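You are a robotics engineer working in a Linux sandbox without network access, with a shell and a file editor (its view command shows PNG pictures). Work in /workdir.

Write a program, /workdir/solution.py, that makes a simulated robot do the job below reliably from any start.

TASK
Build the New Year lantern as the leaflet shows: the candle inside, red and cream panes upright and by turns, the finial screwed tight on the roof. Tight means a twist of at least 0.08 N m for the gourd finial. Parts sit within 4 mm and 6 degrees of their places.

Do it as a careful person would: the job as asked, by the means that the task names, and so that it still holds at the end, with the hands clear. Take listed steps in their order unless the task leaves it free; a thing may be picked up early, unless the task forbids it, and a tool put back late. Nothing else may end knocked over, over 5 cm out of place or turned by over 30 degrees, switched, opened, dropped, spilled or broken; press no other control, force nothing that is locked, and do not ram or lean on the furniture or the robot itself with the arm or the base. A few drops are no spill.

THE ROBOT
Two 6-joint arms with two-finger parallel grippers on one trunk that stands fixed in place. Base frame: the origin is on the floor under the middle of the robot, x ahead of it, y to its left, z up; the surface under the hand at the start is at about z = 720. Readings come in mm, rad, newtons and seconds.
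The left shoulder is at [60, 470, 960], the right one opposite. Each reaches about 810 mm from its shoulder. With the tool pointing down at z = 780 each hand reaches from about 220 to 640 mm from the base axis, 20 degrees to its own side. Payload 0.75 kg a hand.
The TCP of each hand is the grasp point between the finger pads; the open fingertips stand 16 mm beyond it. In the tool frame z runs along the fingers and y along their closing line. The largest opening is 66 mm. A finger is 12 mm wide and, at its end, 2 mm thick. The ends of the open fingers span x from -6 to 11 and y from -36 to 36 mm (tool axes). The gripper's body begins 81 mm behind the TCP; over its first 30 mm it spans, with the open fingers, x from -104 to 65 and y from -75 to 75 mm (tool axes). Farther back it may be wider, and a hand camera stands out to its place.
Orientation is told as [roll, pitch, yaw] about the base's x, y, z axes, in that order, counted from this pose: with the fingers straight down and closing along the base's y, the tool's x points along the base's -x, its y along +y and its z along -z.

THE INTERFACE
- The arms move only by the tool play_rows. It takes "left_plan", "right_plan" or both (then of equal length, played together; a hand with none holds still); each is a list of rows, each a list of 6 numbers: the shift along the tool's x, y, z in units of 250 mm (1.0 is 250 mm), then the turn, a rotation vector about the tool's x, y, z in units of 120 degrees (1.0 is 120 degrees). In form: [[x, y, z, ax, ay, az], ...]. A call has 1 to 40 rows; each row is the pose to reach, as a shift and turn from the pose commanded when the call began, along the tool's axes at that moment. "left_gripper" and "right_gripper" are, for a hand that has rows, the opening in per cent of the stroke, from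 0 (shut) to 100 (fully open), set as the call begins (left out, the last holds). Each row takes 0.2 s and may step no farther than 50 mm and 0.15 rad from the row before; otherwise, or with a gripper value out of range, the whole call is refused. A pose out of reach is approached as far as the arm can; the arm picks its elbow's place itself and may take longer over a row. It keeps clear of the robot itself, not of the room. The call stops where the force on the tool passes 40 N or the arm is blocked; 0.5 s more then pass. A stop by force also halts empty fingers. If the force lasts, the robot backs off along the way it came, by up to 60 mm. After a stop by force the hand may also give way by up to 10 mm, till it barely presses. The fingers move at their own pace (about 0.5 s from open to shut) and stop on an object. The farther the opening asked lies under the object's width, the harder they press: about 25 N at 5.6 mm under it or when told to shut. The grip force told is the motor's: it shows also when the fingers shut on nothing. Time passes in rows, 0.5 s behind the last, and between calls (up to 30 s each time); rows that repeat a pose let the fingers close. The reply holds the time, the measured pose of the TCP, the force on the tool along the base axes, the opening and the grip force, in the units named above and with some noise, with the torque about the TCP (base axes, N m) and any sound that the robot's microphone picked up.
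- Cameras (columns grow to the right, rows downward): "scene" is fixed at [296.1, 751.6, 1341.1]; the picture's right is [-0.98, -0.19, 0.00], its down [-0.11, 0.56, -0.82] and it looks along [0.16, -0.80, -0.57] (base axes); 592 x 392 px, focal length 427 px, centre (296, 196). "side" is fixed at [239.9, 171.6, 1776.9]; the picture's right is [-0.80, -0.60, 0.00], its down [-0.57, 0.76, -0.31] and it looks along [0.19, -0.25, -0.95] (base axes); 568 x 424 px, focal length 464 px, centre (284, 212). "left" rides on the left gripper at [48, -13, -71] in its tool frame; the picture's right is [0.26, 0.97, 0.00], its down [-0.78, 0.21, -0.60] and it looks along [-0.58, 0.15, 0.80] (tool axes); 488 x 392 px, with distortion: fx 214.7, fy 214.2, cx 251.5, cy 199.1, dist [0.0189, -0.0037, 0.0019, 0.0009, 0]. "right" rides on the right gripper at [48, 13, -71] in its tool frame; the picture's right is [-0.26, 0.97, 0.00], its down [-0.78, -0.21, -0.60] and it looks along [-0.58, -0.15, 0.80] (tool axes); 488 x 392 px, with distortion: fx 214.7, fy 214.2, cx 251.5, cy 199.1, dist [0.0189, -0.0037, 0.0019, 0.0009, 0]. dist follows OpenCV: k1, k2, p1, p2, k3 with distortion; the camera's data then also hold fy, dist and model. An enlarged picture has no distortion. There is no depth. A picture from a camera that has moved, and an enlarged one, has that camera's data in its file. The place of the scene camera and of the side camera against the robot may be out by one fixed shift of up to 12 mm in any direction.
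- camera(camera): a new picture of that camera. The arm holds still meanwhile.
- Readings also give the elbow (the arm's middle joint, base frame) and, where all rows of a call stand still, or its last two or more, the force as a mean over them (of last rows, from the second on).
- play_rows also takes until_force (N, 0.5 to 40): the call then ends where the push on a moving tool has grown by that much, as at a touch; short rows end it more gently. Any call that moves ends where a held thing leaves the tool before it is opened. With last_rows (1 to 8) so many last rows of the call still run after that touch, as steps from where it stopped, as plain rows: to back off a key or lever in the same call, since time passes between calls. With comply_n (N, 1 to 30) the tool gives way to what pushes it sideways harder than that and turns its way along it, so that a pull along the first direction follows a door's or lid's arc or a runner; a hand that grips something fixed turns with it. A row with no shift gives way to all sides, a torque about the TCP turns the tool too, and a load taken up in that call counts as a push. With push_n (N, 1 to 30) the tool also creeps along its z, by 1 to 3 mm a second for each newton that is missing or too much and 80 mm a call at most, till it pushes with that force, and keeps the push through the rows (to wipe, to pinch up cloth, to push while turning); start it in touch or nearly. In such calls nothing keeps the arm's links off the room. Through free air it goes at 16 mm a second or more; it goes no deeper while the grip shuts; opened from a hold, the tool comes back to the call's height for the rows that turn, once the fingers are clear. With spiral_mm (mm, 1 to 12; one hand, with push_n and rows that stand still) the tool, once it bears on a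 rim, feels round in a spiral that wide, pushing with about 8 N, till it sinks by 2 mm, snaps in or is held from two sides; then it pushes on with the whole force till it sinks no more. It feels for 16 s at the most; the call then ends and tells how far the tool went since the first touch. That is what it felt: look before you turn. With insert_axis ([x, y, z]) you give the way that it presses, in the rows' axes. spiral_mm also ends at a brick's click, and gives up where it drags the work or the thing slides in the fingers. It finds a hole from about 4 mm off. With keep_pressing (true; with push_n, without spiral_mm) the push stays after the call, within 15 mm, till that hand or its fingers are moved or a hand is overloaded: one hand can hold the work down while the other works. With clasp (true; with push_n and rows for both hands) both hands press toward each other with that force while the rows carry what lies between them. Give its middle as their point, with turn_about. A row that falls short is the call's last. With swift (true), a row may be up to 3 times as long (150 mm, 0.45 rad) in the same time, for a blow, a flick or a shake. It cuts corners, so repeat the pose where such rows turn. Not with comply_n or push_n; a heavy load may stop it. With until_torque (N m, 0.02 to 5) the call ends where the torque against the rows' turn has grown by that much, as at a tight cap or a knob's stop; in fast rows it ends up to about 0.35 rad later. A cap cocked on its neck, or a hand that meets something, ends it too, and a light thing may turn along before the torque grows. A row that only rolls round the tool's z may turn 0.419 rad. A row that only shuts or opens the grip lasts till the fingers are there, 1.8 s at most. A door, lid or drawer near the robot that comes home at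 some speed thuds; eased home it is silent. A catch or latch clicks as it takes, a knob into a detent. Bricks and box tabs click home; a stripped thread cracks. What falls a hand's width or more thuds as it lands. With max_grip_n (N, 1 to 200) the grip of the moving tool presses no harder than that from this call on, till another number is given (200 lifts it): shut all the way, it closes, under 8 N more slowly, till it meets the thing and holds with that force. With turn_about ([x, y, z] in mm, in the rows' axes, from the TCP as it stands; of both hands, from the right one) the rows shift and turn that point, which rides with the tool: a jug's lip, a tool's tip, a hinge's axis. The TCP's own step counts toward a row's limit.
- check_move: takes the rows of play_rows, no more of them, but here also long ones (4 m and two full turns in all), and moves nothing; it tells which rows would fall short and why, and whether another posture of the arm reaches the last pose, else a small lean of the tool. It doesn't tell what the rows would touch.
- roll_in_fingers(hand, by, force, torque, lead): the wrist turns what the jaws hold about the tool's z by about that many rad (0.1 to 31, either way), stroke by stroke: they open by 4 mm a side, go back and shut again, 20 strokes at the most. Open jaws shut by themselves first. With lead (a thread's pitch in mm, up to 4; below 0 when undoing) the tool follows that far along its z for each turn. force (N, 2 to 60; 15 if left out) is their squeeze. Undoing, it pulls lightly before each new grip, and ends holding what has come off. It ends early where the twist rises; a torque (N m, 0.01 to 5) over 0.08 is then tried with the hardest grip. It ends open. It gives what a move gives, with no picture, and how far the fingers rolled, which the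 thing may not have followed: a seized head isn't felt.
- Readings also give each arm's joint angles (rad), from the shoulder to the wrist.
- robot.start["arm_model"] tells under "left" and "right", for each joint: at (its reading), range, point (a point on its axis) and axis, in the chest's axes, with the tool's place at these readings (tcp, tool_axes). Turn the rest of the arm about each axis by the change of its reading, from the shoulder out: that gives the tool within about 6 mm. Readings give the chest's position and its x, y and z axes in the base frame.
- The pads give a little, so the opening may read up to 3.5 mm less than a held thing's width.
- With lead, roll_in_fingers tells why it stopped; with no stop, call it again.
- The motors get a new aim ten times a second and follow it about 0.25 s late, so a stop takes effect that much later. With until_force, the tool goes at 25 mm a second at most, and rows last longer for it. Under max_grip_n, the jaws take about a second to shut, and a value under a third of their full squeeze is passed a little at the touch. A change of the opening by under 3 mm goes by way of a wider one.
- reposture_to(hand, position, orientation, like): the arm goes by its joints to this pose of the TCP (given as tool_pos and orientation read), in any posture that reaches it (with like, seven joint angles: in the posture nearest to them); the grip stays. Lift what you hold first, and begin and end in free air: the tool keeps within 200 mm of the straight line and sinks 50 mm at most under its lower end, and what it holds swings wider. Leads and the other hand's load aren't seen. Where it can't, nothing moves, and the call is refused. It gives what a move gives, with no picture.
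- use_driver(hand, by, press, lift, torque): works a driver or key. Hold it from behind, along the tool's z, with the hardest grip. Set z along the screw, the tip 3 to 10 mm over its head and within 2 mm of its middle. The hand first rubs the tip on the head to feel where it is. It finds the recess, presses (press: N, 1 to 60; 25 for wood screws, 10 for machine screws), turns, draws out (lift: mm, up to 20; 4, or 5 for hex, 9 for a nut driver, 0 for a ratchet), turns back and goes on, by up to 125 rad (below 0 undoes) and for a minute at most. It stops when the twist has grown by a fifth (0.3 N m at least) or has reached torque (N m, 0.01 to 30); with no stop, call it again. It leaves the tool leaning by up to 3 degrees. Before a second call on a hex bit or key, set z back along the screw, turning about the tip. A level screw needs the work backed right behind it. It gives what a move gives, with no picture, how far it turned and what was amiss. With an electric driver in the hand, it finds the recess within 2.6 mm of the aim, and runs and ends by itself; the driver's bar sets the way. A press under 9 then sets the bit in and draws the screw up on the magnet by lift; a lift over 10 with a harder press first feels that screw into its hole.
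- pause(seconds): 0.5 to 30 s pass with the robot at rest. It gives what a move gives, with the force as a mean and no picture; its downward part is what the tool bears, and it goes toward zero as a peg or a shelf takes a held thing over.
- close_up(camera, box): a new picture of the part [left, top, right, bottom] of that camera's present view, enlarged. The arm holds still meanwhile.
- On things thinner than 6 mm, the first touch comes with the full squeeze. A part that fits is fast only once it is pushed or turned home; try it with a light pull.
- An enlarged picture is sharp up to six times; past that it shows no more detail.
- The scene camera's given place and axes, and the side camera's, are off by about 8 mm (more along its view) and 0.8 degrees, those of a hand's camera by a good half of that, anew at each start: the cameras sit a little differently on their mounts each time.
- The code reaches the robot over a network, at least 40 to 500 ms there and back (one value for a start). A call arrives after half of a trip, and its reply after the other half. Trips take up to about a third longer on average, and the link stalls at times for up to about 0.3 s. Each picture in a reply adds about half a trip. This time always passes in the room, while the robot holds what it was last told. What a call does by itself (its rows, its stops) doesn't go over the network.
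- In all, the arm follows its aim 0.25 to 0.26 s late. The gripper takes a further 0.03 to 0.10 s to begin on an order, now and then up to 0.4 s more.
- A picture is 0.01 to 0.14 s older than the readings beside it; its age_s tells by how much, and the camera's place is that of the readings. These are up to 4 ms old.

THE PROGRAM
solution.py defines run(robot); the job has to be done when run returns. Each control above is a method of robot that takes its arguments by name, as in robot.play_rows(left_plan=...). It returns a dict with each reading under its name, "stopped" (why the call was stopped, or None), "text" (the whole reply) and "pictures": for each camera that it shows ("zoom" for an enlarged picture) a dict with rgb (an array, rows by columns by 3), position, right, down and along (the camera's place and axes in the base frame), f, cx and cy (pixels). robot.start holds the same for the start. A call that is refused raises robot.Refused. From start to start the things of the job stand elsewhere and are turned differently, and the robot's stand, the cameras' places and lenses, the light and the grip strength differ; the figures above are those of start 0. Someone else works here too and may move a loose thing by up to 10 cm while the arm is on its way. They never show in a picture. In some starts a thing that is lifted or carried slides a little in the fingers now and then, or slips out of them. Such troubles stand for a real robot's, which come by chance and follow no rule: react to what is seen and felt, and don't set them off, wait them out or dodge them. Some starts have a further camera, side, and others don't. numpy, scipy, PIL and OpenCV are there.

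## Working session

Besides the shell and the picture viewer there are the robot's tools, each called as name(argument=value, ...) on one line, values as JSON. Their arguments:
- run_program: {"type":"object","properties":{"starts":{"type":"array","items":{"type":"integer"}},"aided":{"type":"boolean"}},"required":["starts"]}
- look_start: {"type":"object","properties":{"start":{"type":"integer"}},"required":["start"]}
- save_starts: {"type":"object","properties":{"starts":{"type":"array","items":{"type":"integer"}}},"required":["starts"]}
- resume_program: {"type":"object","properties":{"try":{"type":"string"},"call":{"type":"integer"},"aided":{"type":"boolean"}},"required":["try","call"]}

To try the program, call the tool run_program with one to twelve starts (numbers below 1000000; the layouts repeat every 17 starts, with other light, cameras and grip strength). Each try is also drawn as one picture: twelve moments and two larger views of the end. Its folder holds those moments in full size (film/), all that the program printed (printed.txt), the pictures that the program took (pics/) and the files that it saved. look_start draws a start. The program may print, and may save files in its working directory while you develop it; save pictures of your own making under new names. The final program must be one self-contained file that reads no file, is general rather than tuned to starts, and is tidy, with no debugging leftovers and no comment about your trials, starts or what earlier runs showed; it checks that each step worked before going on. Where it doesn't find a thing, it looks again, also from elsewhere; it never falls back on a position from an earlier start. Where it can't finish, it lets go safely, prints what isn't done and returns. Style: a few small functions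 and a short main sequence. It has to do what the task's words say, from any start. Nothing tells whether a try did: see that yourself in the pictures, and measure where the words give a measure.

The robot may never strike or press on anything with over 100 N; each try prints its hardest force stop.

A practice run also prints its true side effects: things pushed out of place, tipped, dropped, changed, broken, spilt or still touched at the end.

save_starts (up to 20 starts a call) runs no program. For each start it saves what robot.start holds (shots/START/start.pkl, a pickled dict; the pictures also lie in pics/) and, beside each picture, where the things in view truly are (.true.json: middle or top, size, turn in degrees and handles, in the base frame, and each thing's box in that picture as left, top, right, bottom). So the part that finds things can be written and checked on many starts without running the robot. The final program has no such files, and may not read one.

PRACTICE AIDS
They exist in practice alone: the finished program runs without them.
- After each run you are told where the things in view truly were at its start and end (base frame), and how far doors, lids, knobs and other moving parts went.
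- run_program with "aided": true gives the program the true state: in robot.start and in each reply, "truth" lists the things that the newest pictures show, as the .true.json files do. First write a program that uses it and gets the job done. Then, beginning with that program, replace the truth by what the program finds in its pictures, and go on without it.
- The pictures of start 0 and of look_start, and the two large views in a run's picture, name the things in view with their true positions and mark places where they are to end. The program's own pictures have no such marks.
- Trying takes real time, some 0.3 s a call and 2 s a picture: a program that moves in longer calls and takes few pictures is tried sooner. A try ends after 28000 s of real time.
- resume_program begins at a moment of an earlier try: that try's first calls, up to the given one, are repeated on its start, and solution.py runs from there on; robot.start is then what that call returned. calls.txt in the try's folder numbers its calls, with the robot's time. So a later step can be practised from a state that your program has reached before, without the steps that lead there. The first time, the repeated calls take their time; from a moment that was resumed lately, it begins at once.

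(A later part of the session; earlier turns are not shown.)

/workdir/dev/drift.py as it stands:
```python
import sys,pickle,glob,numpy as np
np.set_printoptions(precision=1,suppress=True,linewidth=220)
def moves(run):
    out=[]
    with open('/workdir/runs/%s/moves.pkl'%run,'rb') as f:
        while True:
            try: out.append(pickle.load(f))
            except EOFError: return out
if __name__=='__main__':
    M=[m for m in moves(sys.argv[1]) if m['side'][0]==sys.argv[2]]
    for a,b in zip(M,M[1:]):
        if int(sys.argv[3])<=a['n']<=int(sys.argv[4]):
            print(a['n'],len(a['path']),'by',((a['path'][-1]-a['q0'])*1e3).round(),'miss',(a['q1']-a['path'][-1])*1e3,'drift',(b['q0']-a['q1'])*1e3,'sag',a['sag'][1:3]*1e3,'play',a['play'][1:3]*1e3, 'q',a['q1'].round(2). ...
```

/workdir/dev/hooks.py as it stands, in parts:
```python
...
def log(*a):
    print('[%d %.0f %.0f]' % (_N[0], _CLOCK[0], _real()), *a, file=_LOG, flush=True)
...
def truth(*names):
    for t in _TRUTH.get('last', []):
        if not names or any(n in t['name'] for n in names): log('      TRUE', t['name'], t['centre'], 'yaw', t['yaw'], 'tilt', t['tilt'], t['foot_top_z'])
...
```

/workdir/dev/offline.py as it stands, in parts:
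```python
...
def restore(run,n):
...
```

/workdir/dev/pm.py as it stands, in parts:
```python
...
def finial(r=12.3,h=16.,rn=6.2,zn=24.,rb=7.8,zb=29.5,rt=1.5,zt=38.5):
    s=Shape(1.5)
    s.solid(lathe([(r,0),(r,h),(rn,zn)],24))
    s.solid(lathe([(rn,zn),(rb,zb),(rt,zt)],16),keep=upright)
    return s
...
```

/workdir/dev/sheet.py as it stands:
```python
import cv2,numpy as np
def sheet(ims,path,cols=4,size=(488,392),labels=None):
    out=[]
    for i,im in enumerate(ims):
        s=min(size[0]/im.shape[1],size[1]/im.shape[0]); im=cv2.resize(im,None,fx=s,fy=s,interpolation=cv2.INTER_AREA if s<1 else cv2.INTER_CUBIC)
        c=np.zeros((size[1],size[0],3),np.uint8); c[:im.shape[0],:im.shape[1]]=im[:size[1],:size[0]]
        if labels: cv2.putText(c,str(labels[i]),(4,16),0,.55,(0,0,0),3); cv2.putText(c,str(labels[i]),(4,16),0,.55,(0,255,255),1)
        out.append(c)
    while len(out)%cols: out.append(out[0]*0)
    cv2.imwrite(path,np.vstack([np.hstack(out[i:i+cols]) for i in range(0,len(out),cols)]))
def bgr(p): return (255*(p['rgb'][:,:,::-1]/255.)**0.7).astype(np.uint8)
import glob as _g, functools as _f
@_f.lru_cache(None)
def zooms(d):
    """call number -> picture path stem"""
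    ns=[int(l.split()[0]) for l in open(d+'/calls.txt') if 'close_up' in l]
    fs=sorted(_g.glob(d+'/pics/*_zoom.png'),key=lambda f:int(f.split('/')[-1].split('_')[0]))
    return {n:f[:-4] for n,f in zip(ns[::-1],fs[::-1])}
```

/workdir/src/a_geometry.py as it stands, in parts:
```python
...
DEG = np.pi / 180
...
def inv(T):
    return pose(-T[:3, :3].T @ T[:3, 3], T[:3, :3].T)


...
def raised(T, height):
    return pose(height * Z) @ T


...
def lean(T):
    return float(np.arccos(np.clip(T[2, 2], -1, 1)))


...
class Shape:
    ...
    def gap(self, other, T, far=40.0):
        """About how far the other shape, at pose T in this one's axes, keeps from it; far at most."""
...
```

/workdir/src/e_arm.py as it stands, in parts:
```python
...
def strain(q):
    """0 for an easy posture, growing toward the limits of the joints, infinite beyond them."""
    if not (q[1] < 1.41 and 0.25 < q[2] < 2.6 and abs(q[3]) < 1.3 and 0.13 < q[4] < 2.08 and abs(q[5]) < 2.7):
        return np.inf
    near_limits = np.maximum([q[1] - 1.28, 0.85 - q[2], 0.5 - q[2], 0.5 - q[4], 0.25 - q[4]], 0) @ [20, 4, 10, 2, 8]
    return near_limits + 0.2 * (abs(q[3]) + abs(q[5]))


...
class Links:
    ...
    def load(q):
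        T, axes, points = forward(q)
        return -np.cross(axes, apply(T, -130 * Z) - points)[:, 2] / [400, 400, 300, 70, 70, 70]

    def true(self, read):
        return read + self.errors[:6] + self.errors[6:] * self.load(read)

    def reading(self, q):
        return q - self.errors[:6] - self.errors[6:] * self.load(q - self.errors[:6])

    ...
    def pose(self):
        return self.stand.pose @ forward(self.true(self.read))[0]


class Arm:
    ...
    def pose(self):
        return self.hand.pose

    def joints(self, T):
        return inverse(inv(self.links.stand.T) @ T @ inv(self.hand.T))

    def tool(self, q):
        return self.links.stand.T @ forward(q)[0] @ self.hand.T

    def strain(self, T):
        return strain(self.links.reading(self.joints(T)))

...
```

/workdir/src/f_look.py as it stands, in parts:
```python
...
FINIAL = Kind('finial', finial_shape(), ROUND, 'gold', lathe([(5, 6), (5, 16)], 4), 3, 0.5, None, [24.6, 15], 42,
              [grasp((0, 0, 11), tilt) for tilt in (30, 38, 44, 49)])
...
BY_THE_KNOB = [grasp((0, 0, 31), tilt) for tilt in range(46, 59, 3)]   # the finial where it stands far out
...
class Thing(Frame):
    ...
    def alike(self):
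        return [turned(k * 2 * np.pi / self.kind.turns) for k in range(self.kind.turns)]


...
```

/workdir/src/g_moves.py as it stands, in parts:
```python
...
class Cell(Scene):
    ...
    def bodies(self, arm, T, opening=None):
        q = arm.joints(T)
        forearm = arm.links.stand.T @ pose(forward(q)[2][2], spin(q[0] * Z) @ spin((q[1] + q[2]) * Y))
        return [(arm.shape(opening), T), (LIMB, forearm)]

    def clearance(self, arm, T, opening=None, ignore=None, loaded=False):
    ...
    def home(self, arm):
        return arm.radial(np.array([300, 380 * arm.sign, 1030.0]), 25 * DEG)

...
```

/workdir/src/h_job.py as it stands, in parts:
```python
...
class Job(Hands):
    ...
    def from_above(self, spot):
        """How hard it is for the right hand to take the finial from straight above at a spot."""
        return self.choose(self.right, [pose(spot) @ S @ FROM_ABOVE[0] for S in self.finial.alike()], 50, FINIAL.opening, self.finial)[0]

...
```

```bash
cd /workdir && awk '/STEP fetch_finial/,/STEP put_finial/' runs/023_start1/log.txt | grep -v 'measure\|AUDIT' | cut -c1-200 | head -50; python3 - <<'E'
import pickle
for run in '023_start1','023_start10':
    f=open(f'/workdir/runs/{run}/truth.pkl','rb'); last=None
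    while True:
        try: n,c,t=pickle.load(f)
        except EOFError: break
        b=[x for x in t if 'crown' in x['name'] or 'roof' in x['name']]
        if 468<n<510 and b: print(run,n,[(x['name'][8:],x['centre'],x['tilt']) for x in b])
E
```

```text
[471 729 1269] STEP fetch_finial
[472 735 1275]   travel r [ 300. -380. 1030.] err [-0.1 -0.4 -1.8] [-0.  -0.  -0.1] q [ 0.38 -0.43  2.09 -0.06  1.02  0.  ] cpu 0.1
[473 740 1280]   travel l [536. 266. 957.] err [ 0.5 -1.8 -1.3] [-0.2 -0.2  0.1] q [-0.41  0.5   1.37  0.    0.81 -0.02] cpu 0.1
[473 740 1280] STATE saved 473
[474 740 1281]  guesses left finial 2 [0.55 0.45]
[475 740 1283]   confirm finial [662.5 192.5 723. ] True 0.64 [662.13 192.1  722.63]
[476 745 1290]   travel l [ 300.  380. 1030.] err [-0.2 -1.3 -1. ] [0.2 0.  0.3] q [-0.36 -0.42  2.07 -0.01  1.03 -0.  ] cpu 0.1
[476 745 1292] TAKE finial16 at [662.13 192.1  722.63] cost 3.93
[476 745 1292]   plan l tilt 38 z 11 q [-0.35  1.24  0.88 -0.6   0.47  0.9 ] goal [463.59 -73.54 720.  ] [-0.85  1.31  0.75 -0.56  0.54  0.86]
[477 756 1305]   travel l [659. 195. 795.] err [2.  0.1 1.3] [0.2 0.2 0. ] q [-0.35  1.14  0.89 -0.54  0.53  0.81] cpu 0.1
[479 759 1310]      move l 9 by [  1. 111. -36. -71. -66.  82.] miss [ -1.6   4.   -4.6  15.3   4.3 -17. ]
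[480 759 1311]    steer l finial16 True before [ 1.6 -0.5  1.3] [-0.   0.4 -0.1] after [ 1.7 -0.4  0.9] [-0.1  0.4 -0.1]
[480 759 1311]   steered True
[481 760 1313]   grip l 0 width 23.8 force 33.3 moved [-0.9 -0.   0.1] [ 0.1 -0.3  0.3]
[483 764 1321]   lifted finial16 True pad in thing [-0.57  0.6   9.73] lean 0.8
[484 768 1327]   travel l [462. -69. 779.] err [ 2.1 -1.1  1. ] [-0.1  0.1 -0.1] q [-0.85  1.22  0.8  -0.55  0.54  0.84] cpu 0.2
[487 774 1338]   grip l 42 width 41.8 force 0.1 moved [-0.1  0.1 -0.1] [-0.1 -0.1 -0.1]
[488 776 1344]      move l 9 by [  -0. -109.   30.   74.   66.  -86.] miss [ 0.  -1.7  8.9 -3.7 -4.1 10.2]
[489 782 1360]   travel l [407.  -4. 935.] err [-0.  -0.8  0.9] [ 0.   0.1 -0. ] q [-0.94  0.85  0.85 -0.01  1.11 -0.01] cpu 0.4
[491 789 1370]   travel l [ 300.  380. 1030.] err [-0.  -1.4  0.2] [0.1 0.  0.1] q [-0.36 -0.42  2.08 -0.01  1.03 -0.01] cpu 0.1
[491 789 1370] STATE saved 491
[492 789 1371] STEP put_finial
023_start1 469 [('crown', [302.0, -55.0, 877.0], 0), ('roof', [302.0, -56.0, 918.0], 0)]
023_start1 470 [('crown', [302.0, -55.0, 877.0], 0), ('roof', [302.0, -56.0, 918.0], 0)]
023_start1 471 [('crown', [302.0, -55.0, 877.0], 0), ('roof', [302.0, -56.0, 918.0], 0)]
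023_start1 472 [('crown', [302.0, -55.0, 877.0], 0), ('roof', [302.0, -56.0, 918.0], 0)]
023_start1 473 [('crown', [302.0, -55.0, 877.0], 0), ('roof', [302.0, -56.0, 918.0], 0)]
023_start1 474 [('crown', [302.0, -55.0, 877.0], 0), ('roof', [302.0, -56.0, 918.0], 0)]
023_start1 475 [('crown', [302.0, -55.0, 877.0], 0), ('roof', [302.0, -56.0, 918.0], 0)]
023_start1 476 [('crown', [302.0, -55.0, 877.0], 0), ('roof', [302.0, -56.0, 918.0], 0)]
023_start1 477 [('crown', [302.0, -55.0, 877.0], 0), ('roof', [302.0, -56.0, 918.0], 0)]
023_start1 478 [('crown', [302.0, -55.0, 877.0], 0), ('roof', [302.0, -56.0, 918.0], 0)]
023_start1 479 [('crown', [302.0, -55.0, 877.0], 0), ('roof', [302.0, -56.0, 918.0], 0)]
023_start1 480 [('crown', [302.0, -55.0, 877.0], 0), ('roof', [302.0, -56.0, 918.0], 0)]
023_start1 481 [('crown', [302.0, -55.0, 877.0], 0), ('roof', [302.0, -56.0, 918.0], 0)]
023_start1 482 [('crown', [302.0, -55.0, 877.0], 0), ('roof', [302.0, -56.0, 918.0], 0)]
023_start1 483 [('crown', [302.0, -55.0, 877.0], 0), ('roof', [302.0, -56.0, 918.0], 0)]
023_start1 484 [('crown', [302.0, -55.0, 877.0], 0), ('roof', [302.0, -56.0, 918.0], 0)]
023_start1 485 [('crown', [302.0, -55.0, 877.0], 0), ('roof', [302.0, -56.0, 918.0], 0)]
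023_start1 486 [('crown', [302.0, -55.0, 877.0], 0), ('roof', [302.0, -56.0, 918.0], 0)]
023_start1 487 [('crown', [302.0, -55.0, 877.0], 0), ('roof', [302.0, -56.0, 918.0], 0)]
023_start1 488 [('crown', [300.0, -54.0, 877.0], 0), ('roof', [300.0, -54.0, 918.0], 0)]
023_start1 489 [('crown', [297.0, -52.0, 886.0], 7), ('roof', [293.0, -56.0, 926.0], 7)]
023_start1 490 [('crown', [297.0, -52.0, 886.0], 7), ('roof', [293.0, -56.0, 926.0], 7)]
023_start1 491 [('crown', [297.0, -52.0, 886.0], 7), ('roof', [293.0, -56.0, 926.0], 7)]
023_start1 492 [('crown', [297.0, -52.0, 886.0], 7), ('roof', [293.0, -56.0, 926.0], 7)]
023_start1 493 [('crown', [297.0, -52.0, 886.0], 7), ('roof', [293.0, -56.0, 926.0], 7)]
023_start1 494 [('crown', [297.0, -52.0, 886.0], 7), ('roof', [293.0, -56.0, 926.0], 7)]
023_start1 495 [('crown', [297.0, -52.0, 886.0], 7), ('roof', [293.0, -56.0, 926.0], 7)]
023_start1 496 [('crown', [297.0, -52.0, 886.0], 7), ('roof', [293.0, -56.0, 926.0], 7)]
023_start1 497 [('crown', [297.0, -52.0, 886.0], 7), ('roof', [293.0, -56.0, 926.0], 7)]
023_start1 498 [('crown', [297.0, -52.0, 886.0], 7), ('roof', [293.0, -56.0, 926.0], 7)]
023_start1 499 [('crown', [297.0, -52.0, 886.0], 7), ('roof', [293.0, -56.0, 926.0], 7)]
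023_start1 500 [('crown', [297.0, -52.0, 886.0], 7), ('roof', [293.0, -56.0, 926.0], 7)]
023_start1 501 [('crown', [297.0, -52.0, 886.0], 7), ('roof', [293.0, -56.0, 926.0], 7)]
023_start1 502 [('crown', [297.0, -52.0, 886.0], 7), ('roof', [293.0, -56.0, 926.0], 7)]
023_start1 503 [('crown', [297.0, -52.0, 886.0], 7), ('roof', [293.0, -56.0, 926.0], 7)]
023_start1 504 [('crown', [297.0, -52.0, 886.0], 7), ('roof', [293.0, -56.0, 926.0], 7)]
023_start1 505 [('crown', [297.0, -52.0, 886.0], 7), ('roof', [293.0, -56.0, 926.0], 7)]
023_start1 506 [('crown', [297.0, -52.0, 886.0], 7), ('roof', [293.0, -56.0, 926.0], 7)]
023_start1 507 [('crown', [297.0, -52.0, 886.0], 7), ('roof', [293.0, -56.0, 926.0], 7)]
023_start1 508 [('crown', [297.0, -52.0, 886.0], 7), ('roof', [293.0, -56.0, 926.0], 7)]
023_start1 509 [('crown', [297.0, -52.0, 886.0], 7), ('roof', [293.0, -56.0, 926.0], 7)]
023_start10 469 [('crown', [302.0, -53.0, 877.0], 0), ('roof', [643.0, -299.0, 766.0], 0)]
023_start10 470 [('crown', [302.0, -53.0, 877.0], 0), ('roof', [641.0, -300.0, 807.0], 0)]
023_start10 471 [('crown', [302.0, -53.0, 877.0], 0), ('roof', [641.0, -300.0, 807.0], 0)]
023_start10 472 [('crown', [302.0, -53.0, 877.0], 0), ('roof', [301.0, -54.0, 938.0], 0)]
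023_start10 473 [('crown', [302.0, -53.0, 877.0], 0), ('roof', [301.0, -54.0, 938.0], 0)]
023_start10 474 [('crown', [302.0, -53.0, 877.0], 0), ('roof', [301.0, -55.0, 938.0], 0)]
023_start10 475 [('crown', [302.0, -53.0, 877.0], 0), ('roof', [302.0, -54.0, 928.0], 0)]
023_start10 476 [('crown', [302.0, -53.0, 877.0], 0), ('roof', [302.0, -54.0, 928.0], 0)]
023_start10 477 [('crown', [302.0, -53.0, 877.0], 0), ('roof', [302.0, -54.0, 928.0], 0)]
023_start10 478 [('crown', [303.0, -51.0, 877.0], 0), ('roof', [303.0, -52.0, 918.0], 0)]
023_start10 479 [('crown', [302.0, -53.0, 877.0], 0), ('roof', [302.0, -54.0, 918.0], 0)]
023_start10 480 [('crown', [302.0, -52.0, 877.0], 0), ('roof', [302.0, -53.0, 918.0], 0)]
023_start10 481 [('crown', [302.0, -52.0, 877.0], 0), ('roof', [302.0, -53.0, 918.0], 0)]
023_start10 482 [('crown', [302.0, -52.0, 877.0], 0), ('roof', [302.0, -53.0, 918.0], 0)]
023_start10 483 [('crown', [302.0, -52.0, 877.0], 0), ('roof', [302.0, -53.0, 918.0], 0)]
023_start10 484 [('crown', [302.0, -52.0, 877.0], 0), ('roof', [302.0, -53.0, 918.0], 0)]
023_start10 485 [('crown', [302.0, -52.0, 877.0], 0), ('roof', [302.0, -53.0, 918.0], 0)]
023_start10 486 [('crown', [302.0, -52.0, 877.0], 0), ('roof', [302.0, -53.0, 918.0], 0)]
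023_start10 487 [('crown', [302.0, -52.0, 877.0], 0), ('roof', [302.0, -53.0, 918.0], 0)]
023_start10 488 [('crown', [302.0, -52.0, 877.0], 0), ('roof', [302.0, -53.0, 918.0], 0)]
023_start10 489 [('crown', [302.0, -52.0, 877.0], 0), ('roof', [302.0, -53.0, 918.0], 0)]
023_start10 490 [('crown', [302.0, -52.0, 877.0], 0), ('roof', [302.0, -53.0, 918.0], 0)]
023_start10 491 [('crown', [302.0, -52.0, 877.0], 0), ('roof', [302.0, -53.0, 918.0], 0)]
023_start10 492 [('crown', [302.0, -52.0, 877.0], 0), ('roof', [302.0, -53.0, 918.0], 0)]
023_start10 493 [('crown', [302.0, -52.0, 877.0], 0), ('roof', [302.0, -53.0, 918.0], 0)]
023_start10 494 [('crown', [302.0, -52.0, 877.0], 0), ('roof', [302.0, -53.0, 918.0], 0)]
023_start10 495 [('crown', [302.0, -52.0, 877.0], 0), ('roof', [302.0, -53.0, 918.0], 0)]
023_start10 496 [('crown', [302.0, -52.0, 877.0], 0), ('roof', [302.0, -53.0, 918.0], 0)]
023_start10 497 [('crown', [302.0, -52.0, 877.0], 0), ('roof', [302.0, -53.0, 918.0], 0)]
023_start10 498 [('crown', [302.0, -52.0, 877.0], 0), ('roof', [302.0, -53.0, 918.0], 0)]
023_start10 499 [('crown', [302.0, -52.0, 877.0], 0), ('roof', [302.0, -53.0, 918.0], 0)]
023_start10 500 [('crown', [302.0, -52.0, 877.0], 0), ('roof', [302.0, -53.0, 918.0], 0)]
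023_start10 501 [('crown', [302.0, -51.0, 877.0], 0), ('roof', [302.0, -52.0, 918.0], 0)]
023_start10 502 [('crown', [296.0, -50.0, 886.0], 8), ('roof', [292.0, -54.0, 926.0], 8)]
023_start10 503 [('crown', [296.0, -50.0, 886.0], 8), ('roof', [292.0, -54.0, 926.0], 8)]
023_start10 504 [('crown', [296.0, -50.0, 886.0], 8), ('roof', [292.0, -54.0, 926.0], 8)]
023_start10 505 [('crown', [296.0, -50.0, 886.0], 8), ('roof', [292.0, -54.0, 926.0], 8)]
023_start10 506 [('crown', [296.0, -50.0, 886.0], 8), ('roof', [292.0, -54.0, 926.0], 8)]
023_start10 507 [('crown', [296.0, -50.0, 886.0], 8), ('roof', [292.0, -54.0, 926.0], 8)]
023_start10 508 [('crown', [296.0, -50.0, 886.0], 8), ('roof', [292.0, -54.0, 926.0], 8)]
023_start10 509 [('crown', [296.0, -50.0, 886.0], 8), ('roof', [292.0, -54.0, 926.0], 8)]
```

View /workdir/runs/023_start1/film.png

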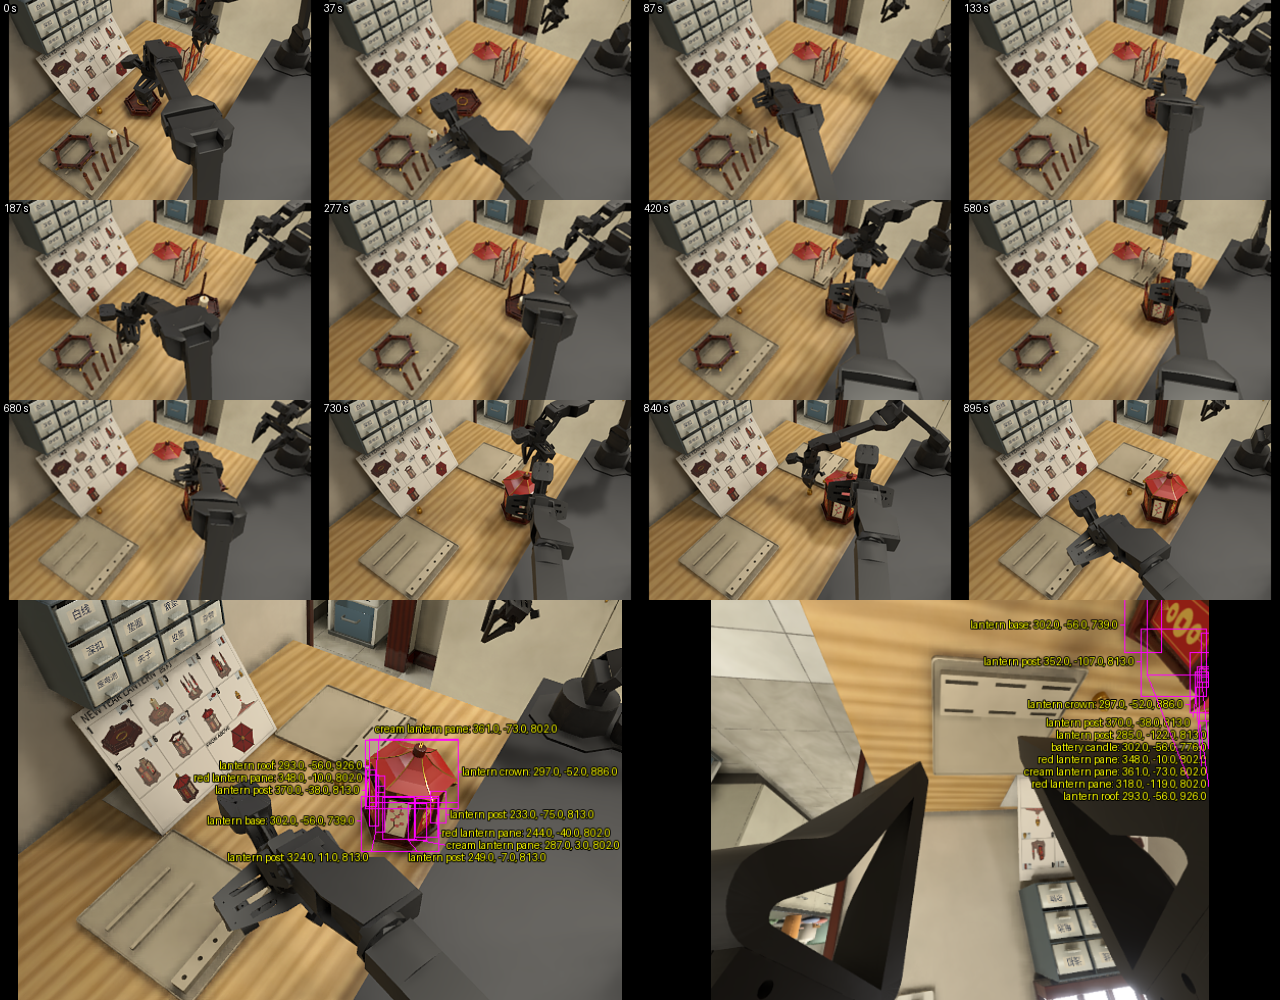

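```bash
cd /workdir && cat > dev/t_fin.py <<'E'
import sys
sys.path.insert(0,'/workdir/dev')
from offline import *
from drift import moves
np.set_printoptions(precision=2,suppress=True,linewidth=200)
s=restore('023_start1',476) if 0 else restore('023_start1',491); arm=s.left
M=[m for m in moves('023_start1') if 483<=m['n']<=488 and m['side']=='left']
for m in M:
    print(m['n']+1,len(m['path']))
    for q in m['path'][::max(1,len(m['path'])//8)]:
        T=arm.tool(arm.links.true(q))
        g=[(round(sh.gap(t.shape,inv(S)@t.pose),1),i,t.kind.name) for t in s.things[:-1] for i,(sh,S) in enumerate(s.bodies(arm,T,42))]
        print('  ',T[:3,3].round(),sorted(g)[:2])
s=restore('023_start12',448); arm=s.left; print(s.base.pose[:3,3])
s.right.links.read=s.right.links.reading(s.right.joints(s.home(s.right)))
for x in (430,450,470,490,510):
  for y in (-150,-130,-110,-90,-70,-50,-30):
    spot=np.array([x,y,720.]); fa=s.from_above(spot)
    if fa>6: continue
    out=[]
    for name,grasps in (('body',FINIAL.grasps),('knob',BY_THE_KNOB)):
      best=[]
      for G in grasps:
        for S in s.finial.alike():
            T=pose(spot)@S@G; c=max(arm.strain(T),arm.strain(raised(T,45)))
            if c<3: best.append((round(min(s.clearance(arm,raised(T,h),42,s.finial) for h in (0,22,45))),round(c,1),round(180-lean(G)/DEG)))
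      out.append((name,sorted(best)[::-1][:2]))
    print(x,y,'above %.1f'%fa,out)
E
python3 dev/t_fin.py 2>&1 | sed 's/np.float64//g' | head -90
```

```text
484 12
   [657. 190. 831.] [(40.0, 0, 'base'), (40.0, 0, 'candle')]
   [650. 173. 828.] [(40.0, 0, 'base'), (40.0, 0, 'candle')]
   [639. 148. 824.] [(40.0, 0, 'base'), (40.0, 0, 'candle')]
   [623. 118. 819.] [(40.0, 0, 'base'), (40.0, 0, 'candle')]
   [602.  85. 812.] [(40.0, 0, 'base'), (40.0, 0, 'candle')]
   [579.  51. 806.] [(40.0, 0, 'base'), (40.0, 0, 'candle')]
   [553.  19. 799.] [(40.0, 0, 'base'), (40.0, 0, 'candle')]
   [527. -10. 793.] [(40.0, 0, 'base'), (40.0, 0, 'candle')]
   [502. -35. 788.] [((7.4), 0, 'roof'), ((30.5), 0, 'crown')]
   [482. -53. 783.] [((5.9), 0, 'roof'), ((9.2), 0, 'crown')]
   [468. -65. 780.] [((-4.3), 0, 'crown'), ((2.7), 0, 'roof')]
   [462. -69. 779.] [((-8.4), 0, 'crown'), ((0.7), 0, 'roof')]
486 16
   [461. -68. 777.] [((-9.0), 0, 'crown'), ((0.1), 0, 'roof')]
   [461. -68. 774.] [((-7.4), 0, 'crown'), ((0.7), 0, 'roof')]
   [461. -68. 768.] [((-3.8), 0, 'crown'), ((1.9), 0, 'roof')]
   [461. -68. 761.] [((-2.5), 0, 'crown'), ((3.9), 0, 'roof')]
   [461. -68. 754.] [((1.2), 0, 'crown'), ((3.3), 0, 'roof')]
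   [461. -68. 747.] [((4.1), 0, 'post'), ((4.4), 0, 'crown')]
   [461. -68. 742.] [((4.1), 0, 'post'), ((6.5), 0, 'roof')]
   [461. -68. 738.] [((4.2), 0, 'post'), ((6.2), 0, 'roof')]
488 9
   [462. -68. 742.] [((5.0), 0, 'post'), ((6.7), 0, 'roof')]
   [462. -68. 747.] [((5.0), 0, 'post'), ((5.3), 0, 'crown')]
   [462. -68. 754.] [((2.1), 0, 'crown'), ((4.1), 0, 'roof')]
   [462. -68. 762.] [((-1.7), 0, 'crown'), ((4.4), 0, 'roof')]
   [462. -68. 771.] [((-4.2), 0, 'crown'), ((2.0), 0, 'roof')]
   [462. -68. 779.] [((-9.0), 0, 'crown'), ((0.1), 0, 'roof')]
   [462. -68. 786.] [((-11.2), 0, 'crown'), ((-2.1), 0, 'roof')]
   [462. -68. 791.] [((-11.6), 0, 'crown'), ((-3.6), 0, 'roof')]
   [462. -68. 793.] [((-11.6), 0, 'crown'), ((-4.2), 0, 'roof')]
489 21
   [461. -67. 795.] [((-12.2), 0, 'crown'), ((-5.9), 0, 'roof')]
   [461. -67. 822.] [((-6.9), 0, 'roof'), ((-1.2), 0, 'crown')]
   [461. -67. 863.] [((3.0), 0, 'roof'), ((9.9), 0, 'crown')]
   [461. -67. 904.] [((27.5), 0, 'roof'), ((29.6), 0, 'crown')]
   [461. -67. 931.] [(40.0, 0, 'base'), (40.0, 0, 'candle')]
   [459. -66. 934.] [(40.0, 0, 'base'), (40.0, 0, 'candle')]
   [444. -54. 932.] [(40.0, 0, 'base'), (40.0, 0, 'candle')]
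   [426. -34. 931.] [((24.6), 0, 'crown'), ((26.8), 0, 'roof')]
   [412. -13. 933.] [((23.2), 0, 'roof'), ((28.1), 0, 'crown')]
   [407.  -4. 935.] [((24.9), 0, 'roof'), ((30.0), 0, 'crown')]
   [407.  -4. 935.] [((24.9), 0, 'roof'), ((30.0), 0, 'crown')]
[293.18 -48.09 720.17]
430 -150 above 0.2 [('body', []), ('knob', [(-31, (2.8), 55), (-32, (3.0), 49)])]
430 -130 above 0.3 [('body', [(-28, (2.4), 49), (-32, (2.9), 44)]), ('knob', [(-29, (1.2), 52), (-30, (1.6), 46)])]
430 -110 above 0.7 [('body', [(-12, (2.9), 49), (-24, (1.0), 49)]), ('knob', [(-12, (1.7), 52), (-13, (1.9), 49)])]
430 -90 above 1.1 [('body', [(-3, (1.3), 49), (-7, (1.5), 44)]), ('knob', [(-4, (0.6), 52), (-5, (0.5), 49)])]
430 -70 above 1.3 [('body', [(2, (0.6), 49), (-2, (0.5), 44)]), ('knob', [(7, (2.5), 55), (6, (2.4), 52)])]
430 -50 above 1.4 [('body', [(7, (1.8), 49), (6, (1.9), 38)]), ('knob', [(7, (1.1), 55), (7, (0.9), 52)])]
430 -30 above 1.9 [('body', [(8, (0.7), 49), (6, (0.6), 44)]), ('knob', [(17, (0.7), 55), (10, (0.6), 52)])]
450 -150 above 0.1 [('body', []), ('knob', [])]
450 -130 above 0.2 [('body', [(-30, (2.9), 49)]), ('knob', [(-26, (2.6), 49), (-27, (2.4), 52)])]
450 -110 above 0.2 [('body', [(-13, (2.0), 49), (-18, (2.4), 44)]), ('knob', [(-17, (0.8), 52), (-19, (0.9), 49)])]
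450 -90 above 0.2 [('body', [(6, (2.8), 49), (-8, (0.8), 49)]), ('knob', [(3, (1.6), 52), (2, (1.7), 49)])]
450 -70 above 0.8 [('body', [(6, (2.1), 38), (6, (1.3), 49)]), ('knob', [(4, (0.6), 52), (3, (0.6), 49)])]
450 -50 above 0.8 [('body', [(8, (0.6), 49), (7, (0.5), 44)]), ('knob', [(25, (3.0), 58), (18, (2.8), 55)])]
450 -30 above 3.0 [('body', [(25, (2.1), 49), (25, (1.9), 44)]), ('knob', [(25, (1.4), 55), (25, (1.2), 52)])]
470 -150 above 0.0 [('body', []), ('knob', [])]
470 -130 above 0.0 [('body', []), ('knob', [(-23, (2.9), 49), (-27, (3.0), 52)])]
470 -110 above 0.1 [('body', [(-20, (2.7), 44), (-20, (2.5), 49)]), ('knob', [(-9, (2.6), 46), (-9, (2.3), 49)])]
470 -90 above 0.2 [('body', [(1, (1.7), 49), (-4, (2.1), 44)]), ('knob', [(-4, (0.9), 46), (-4, (0.7), 52)])]
470 -70 above 0.7 [('body', [(9, (2.9), 49), (6, (0.7), 49)]), ('knob', [(6, (2.0), 46), (6, (1.8), 49)])]
470 -50 above 2.3 [('body', [(17, (1.4), 49), (11, (1.5), 44)]), ('knob', [(9, (0.6), 52), (9, (0.6), 46)])]
490 -150 above 0.0 [('body', []), ('knob', [])]
490 -130 above 0.0 [('body', []), ('knob', [])]
490 -110 above 0.2 [('body', []), ('knob', [(-6, (2.8), 46), (-7, (3.0), 55)])]
490 -90 above 0.7 [('body', [(3, (2.3), 44), (2, (2.1), 49)]), ('knob', [(5, (2.5), 46), (4, (2.1), 49)])]
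490 -70 above 2.4 [('body', [(8, (2.0), 44), (8, (1.6), 49)]), ('knob', [(6, (0.6), 52), (6, (0.6), 49)])]
510 -150 above 0.0 [('body', []), ('knob', [])]
510 -130 above 0.3 [('body', []), ('knob', [])]
510 -110 above 0.8 [('body', []), ('knob', [])]
510 -90 above 2.7 [('body', []), ('knob', [(6, (2.5), 46), (6, (2.1), 52)])]
```

```bash
cd /workdir && cat > dev/panetrack.py <<'E'
"""when did fitted panes change their lean?"""
import pickle,sys,numpy as np,re,collections
H=collections.Counter()
for run in sys.argv[1:]:
    f=open(f'runs/{run}/truth.pkl','rb'); last={}; yaw0=None
    L=open(f'runs/{run}/log.txt').read().split('\n')
    marks=[(int(l[1:].split()[0]),l.split('] ',1)[1].strip()[:10]) for l in L if l.startswith('[') and re.match(r'\s*(STEP|FIT |pressed|travel|grip|move|inspect|left|steered|lifted|roll|release)',l.split('] ',1)[1])]
    fits=[(int(l[1:].split()[0]),l.split('] ',1)[1][:16].replace('STEP ','').replace('FIT ','')) for l in L if l.startswith('[') and re.match(r'(STEP|FIT )',l.split('] ',1)[1])]
    out=[]; first={}; now={}
    while True:
        try: n,c,t=pickle.load(f)
        except EOFError: break
        b=[x for x in t if 'base' in x['name']]
        if not b: continue
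        step=([m for q,m in fits if q<n] or [''])[-1]
        for p in t:
            d=np.array(p['centre'])-b[0]['centre']
            if 'pane' in p['name'] and abs(d[2]-63)<1.5 and np.hypot(*d[:2])<70:
                a=np.degrees(np.arctan2(d[1],d[0]))-b[0]['yaw']
                if yaw0 is None: yaw0=a
                k=int(round((a-yaw0)/60))%6; v=int(p['tilt']*np.sign(np.hypot(*d[:2])-60.6)); first.setdefault(k,step); now[k]=v
                H[v,round(np.hypot(*d[:2])-60.6)]+=1
                if k in last and abs(v-last[k])>=2 and step!=first[k]: out.append('%d:%d %d>%d %s/%s'%(n,k,last[k],v,step[:10],([m for q,m in marks if q>=n] or [''])[0]))
                if k not in last or abs(v-last[k])>=2 or step==first[k]: last[k]=v
    print(run,'end',[now.get(k) for k in range(6)],' | '.join(out[:16]))
for v in sorted({k[0] for k in H}): print(v,{r:c for (w,r),c in sorted(H.items()) if w==v})
E
python3 dev/panetrack.py 023_start{0,2,4,6,9,12,13,15,16} | cut -c1-700
```

```text
023_start0 end [-4, 0, 4, 4, 4, 0] 286:0 -1>1 red pane8/move r 5 b | 567:0 1>-3 put_finial/roll 2.80  | 567:5 1>-1 put_finial/roll 2.80  | 567:3 0>3 put_finial/roll 2.80  | 568:2 1>4 put_finial/grip r 36  | 568:4 2>4 put_finial/grip r 36  | 576:1 -1>1 put_finial/roll 5.35  | 608:5 -1>1 put_finial/roll 5.37  | 608:1 1>-1 put_finial/roll 5.37  | 621:1 -1>1 put_finial/roll 5.19  | 639:3 3>5 put_finial/roll 0.04  | 640:5 1>-2 put_finial/roll 0.04  | 646:5 -2>0 put_finial/grip r 42 
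023_start2 end [0, 0, -4, -3, -4, 0] 497:2 2>-1 roof15/grip r 40  | 551:2 -1>1 put_finial/roll 5.35  | 559:2 1>-2 put_finial/grip r 36  | 590:2 -2>-4 put_finial/grip r 36  | 600:3 0>-2 put_finial/roll 5.20  | 604:5 0>2 put_finial/roll 0.04  | 604:1 0>2 put_finial/roll 0.04  | 605:5 2>0 put_finial/grip r 36  | 605:1 2>0 put_finial/grip r 36 
023_start4 end [-4, 0, 0, 0, 0, -4] 484:0 0>-3 put_finial/roll 2.73  | 485:5 0>-4 put_finial/grip r 36  | 492:2 -1>1 put_finial/roll 5.34  | 500:3 -1>1 put_finial/roll 5.34  | 507:2 1>-1 put_finial/roll 5.35  | 507:3 1>-1 put_finial/roll 5.35  | 515:3 -1>1 put_finial/roll 5.35  | 523:2 -1>1 put_finial/roll 5.36  | 530:2 1>-1 put_finial/roll 5.36  | 543:2 -1>1 put_finial/roll 5.18  | 543:3 1>-1 put_finial/roll 5.18  | 544:1 0>2 put_finial/roll 0.04  | 546:4 0>2 put_finial/roll 0.04  | 546:3 -1>2 put_finial/roll 0.04  | 547:2 1>3 put_finial/roll 0.04  | 550:2 3>0 put_finial/grip r 36 
023_start6 end [-4, 0, -3, 0, 0, 0] 376:5 -1>1 cream pane/move r 6 b | 525:1 -1>1 put_finial/roll 5.35  | 532:1 1>-1 put_finial/roll 5.36  | 532:2 -1>1 put_finial/roll 5.36  | 540:0 1>-1 put_finial/roll 5.35  | 541:2 1>-1 put_finial/grip r 36  | 548:3 1>-1 put_finial/roll 5.35  | 556:0 -1>1 put_finial/roll 5.35  | 568:0 1>-4 put_finial/roll 5.20  | 568:2 -1>-3 put_finial/roll 5.20  | 570:1 -1>1 put_finial/roll 0.04  | 570:3 -1>1 put_finial/roll 0.04  | 571:4 0>2 put_finial/roll 0.04  | 577:4 2>0 put_finial/grip r 42 
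023_start9 end [0, 0, -4, -4, -4, -4] 526:5 -1>1 put_finial/roll 5.34  | 526:2 1>-2 put_finial/roll 5.34  | 527:4 -2>-4 put_finial/grip r 36  | 535:0 0>-2 put_finial/grip r 36  | 535:5 1>-4 put_finial/grip r 36  | 535:3 -2>-4 put_finial/grip r 36  | 542:2 -2>-4 put_finial/roll 5.34  | 543:0 -2>1 put_finial/grip r 36  | 572:1 0>2 put_finial/roll 0.04  | 576:1 2>0 put_finial/grip r 42 
023_start12 end [0, 0, -4, 0, 0, -4] 306:0 1>4 cream pane/travel r [ | 497:4 -1>1 put_finial/roll 5.35  | 498:0 4>0 put_finial/grip r 36  | 521:0 0>-2 put_finial/roll 5.35  | 521:5 0>-2 put_finial/roll 5.35  | 521:2 -1>-3 put_finial/roll 5.35  | 522:0 -2>2 put_finial/grip r 36  | 535:0 2>4 put_finial/roll 5.36  | 535:4 1>-1 put_finial/roll 5.36  | 549:4 -1>1 put_finial/roll 0.04  | 550:1 0>2 put_finial/roll 0.04  | 550:3 0>2 put_finial/roll 0.04  | 551:0 4>6 put_finial/roll 0.04  | 552:0 6>0 put_finial/grip r 36  | 552:5 -2>-4 put_finial/grip r 36  | 552:1 2>0 put_finial/grip r 36 
023_start13 end [-4, 0, -2, -3, 0, 0] 252:0 0>-4 red pane8/travel r [ | 533:2 0>-2 put_finial/roll 5.20  | 533:3 -1>-3 put_finial/roll 5.20  | 536:5 0>2 put_finial/roll 0.04  | 536:1 0>2 put_finial/roll 0.04  | 536:4 0>2 put_finial/roll 0.04  | 538:5 2>0 put_finial/grip r 36  | 538:1 2>0 put_finial/grip r 36  | 538:4 2>0 put_finial/grip r 36 
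023_start15 end [0, -2, -3, 0, 0, 1] 382:1 -1>1 cream pane/move r 6 b | 525:1 1>-1 put_finial/roll 5.35  | 570:5 -1>1 put_finial/roll 5.19  | 571:2 0>2 put_finial/roll 0.04  | 572:0 0>2 put_finial/roll 0.04  | 572:3 0>2 put_finial/roll 0.04  | 574:0 2>0 put_finial/grip r 36  | 574:3 2>0 put_finial/grip r 36  | 574:2 2>-3 put_finial/grip r 36 
023_start16 end [-2, -4, -2, 0, 0, 0] 339:2 1>-1 cream pane/move r 5 b | 578:4 0>2 put_finial/roll 0.04  | 578:3 0>2 put_finial/roll 0.04  | 579:0 0>2 put_finial/roll 0.04  | 583:0 2>-2 put_finial/grip r 36  | 583:1 -2>-4 put_finial/grip r 36  | 583:4 2>0 put_finial/grip r 36  | 583:3 2>0 put_finial/grip r 36 
-4 {-5: 101, -4: 874, -3: 12}
-3 {-4: 12, -3: 261, -2: 92}
-2 {-3: 173, -2: 401, -1: 13, 0: 1}
-1 {-2: 48, -1: 348, 0: 70}
0 {-1: 1876, 0: 6712, 1: 1456, 2: 1}
1 {0: 120, 1: 396, 2: 1}
2 {0: 25, 1: 149, 2: 280, 3: 20}
3 {1: 7, 2: 1, 3: 53, 4: 1}
4 {3: 9, 4: 424, 5: 10}
5 {3: 1, 4: 8, 5: 6}
6 {6: 1}
```

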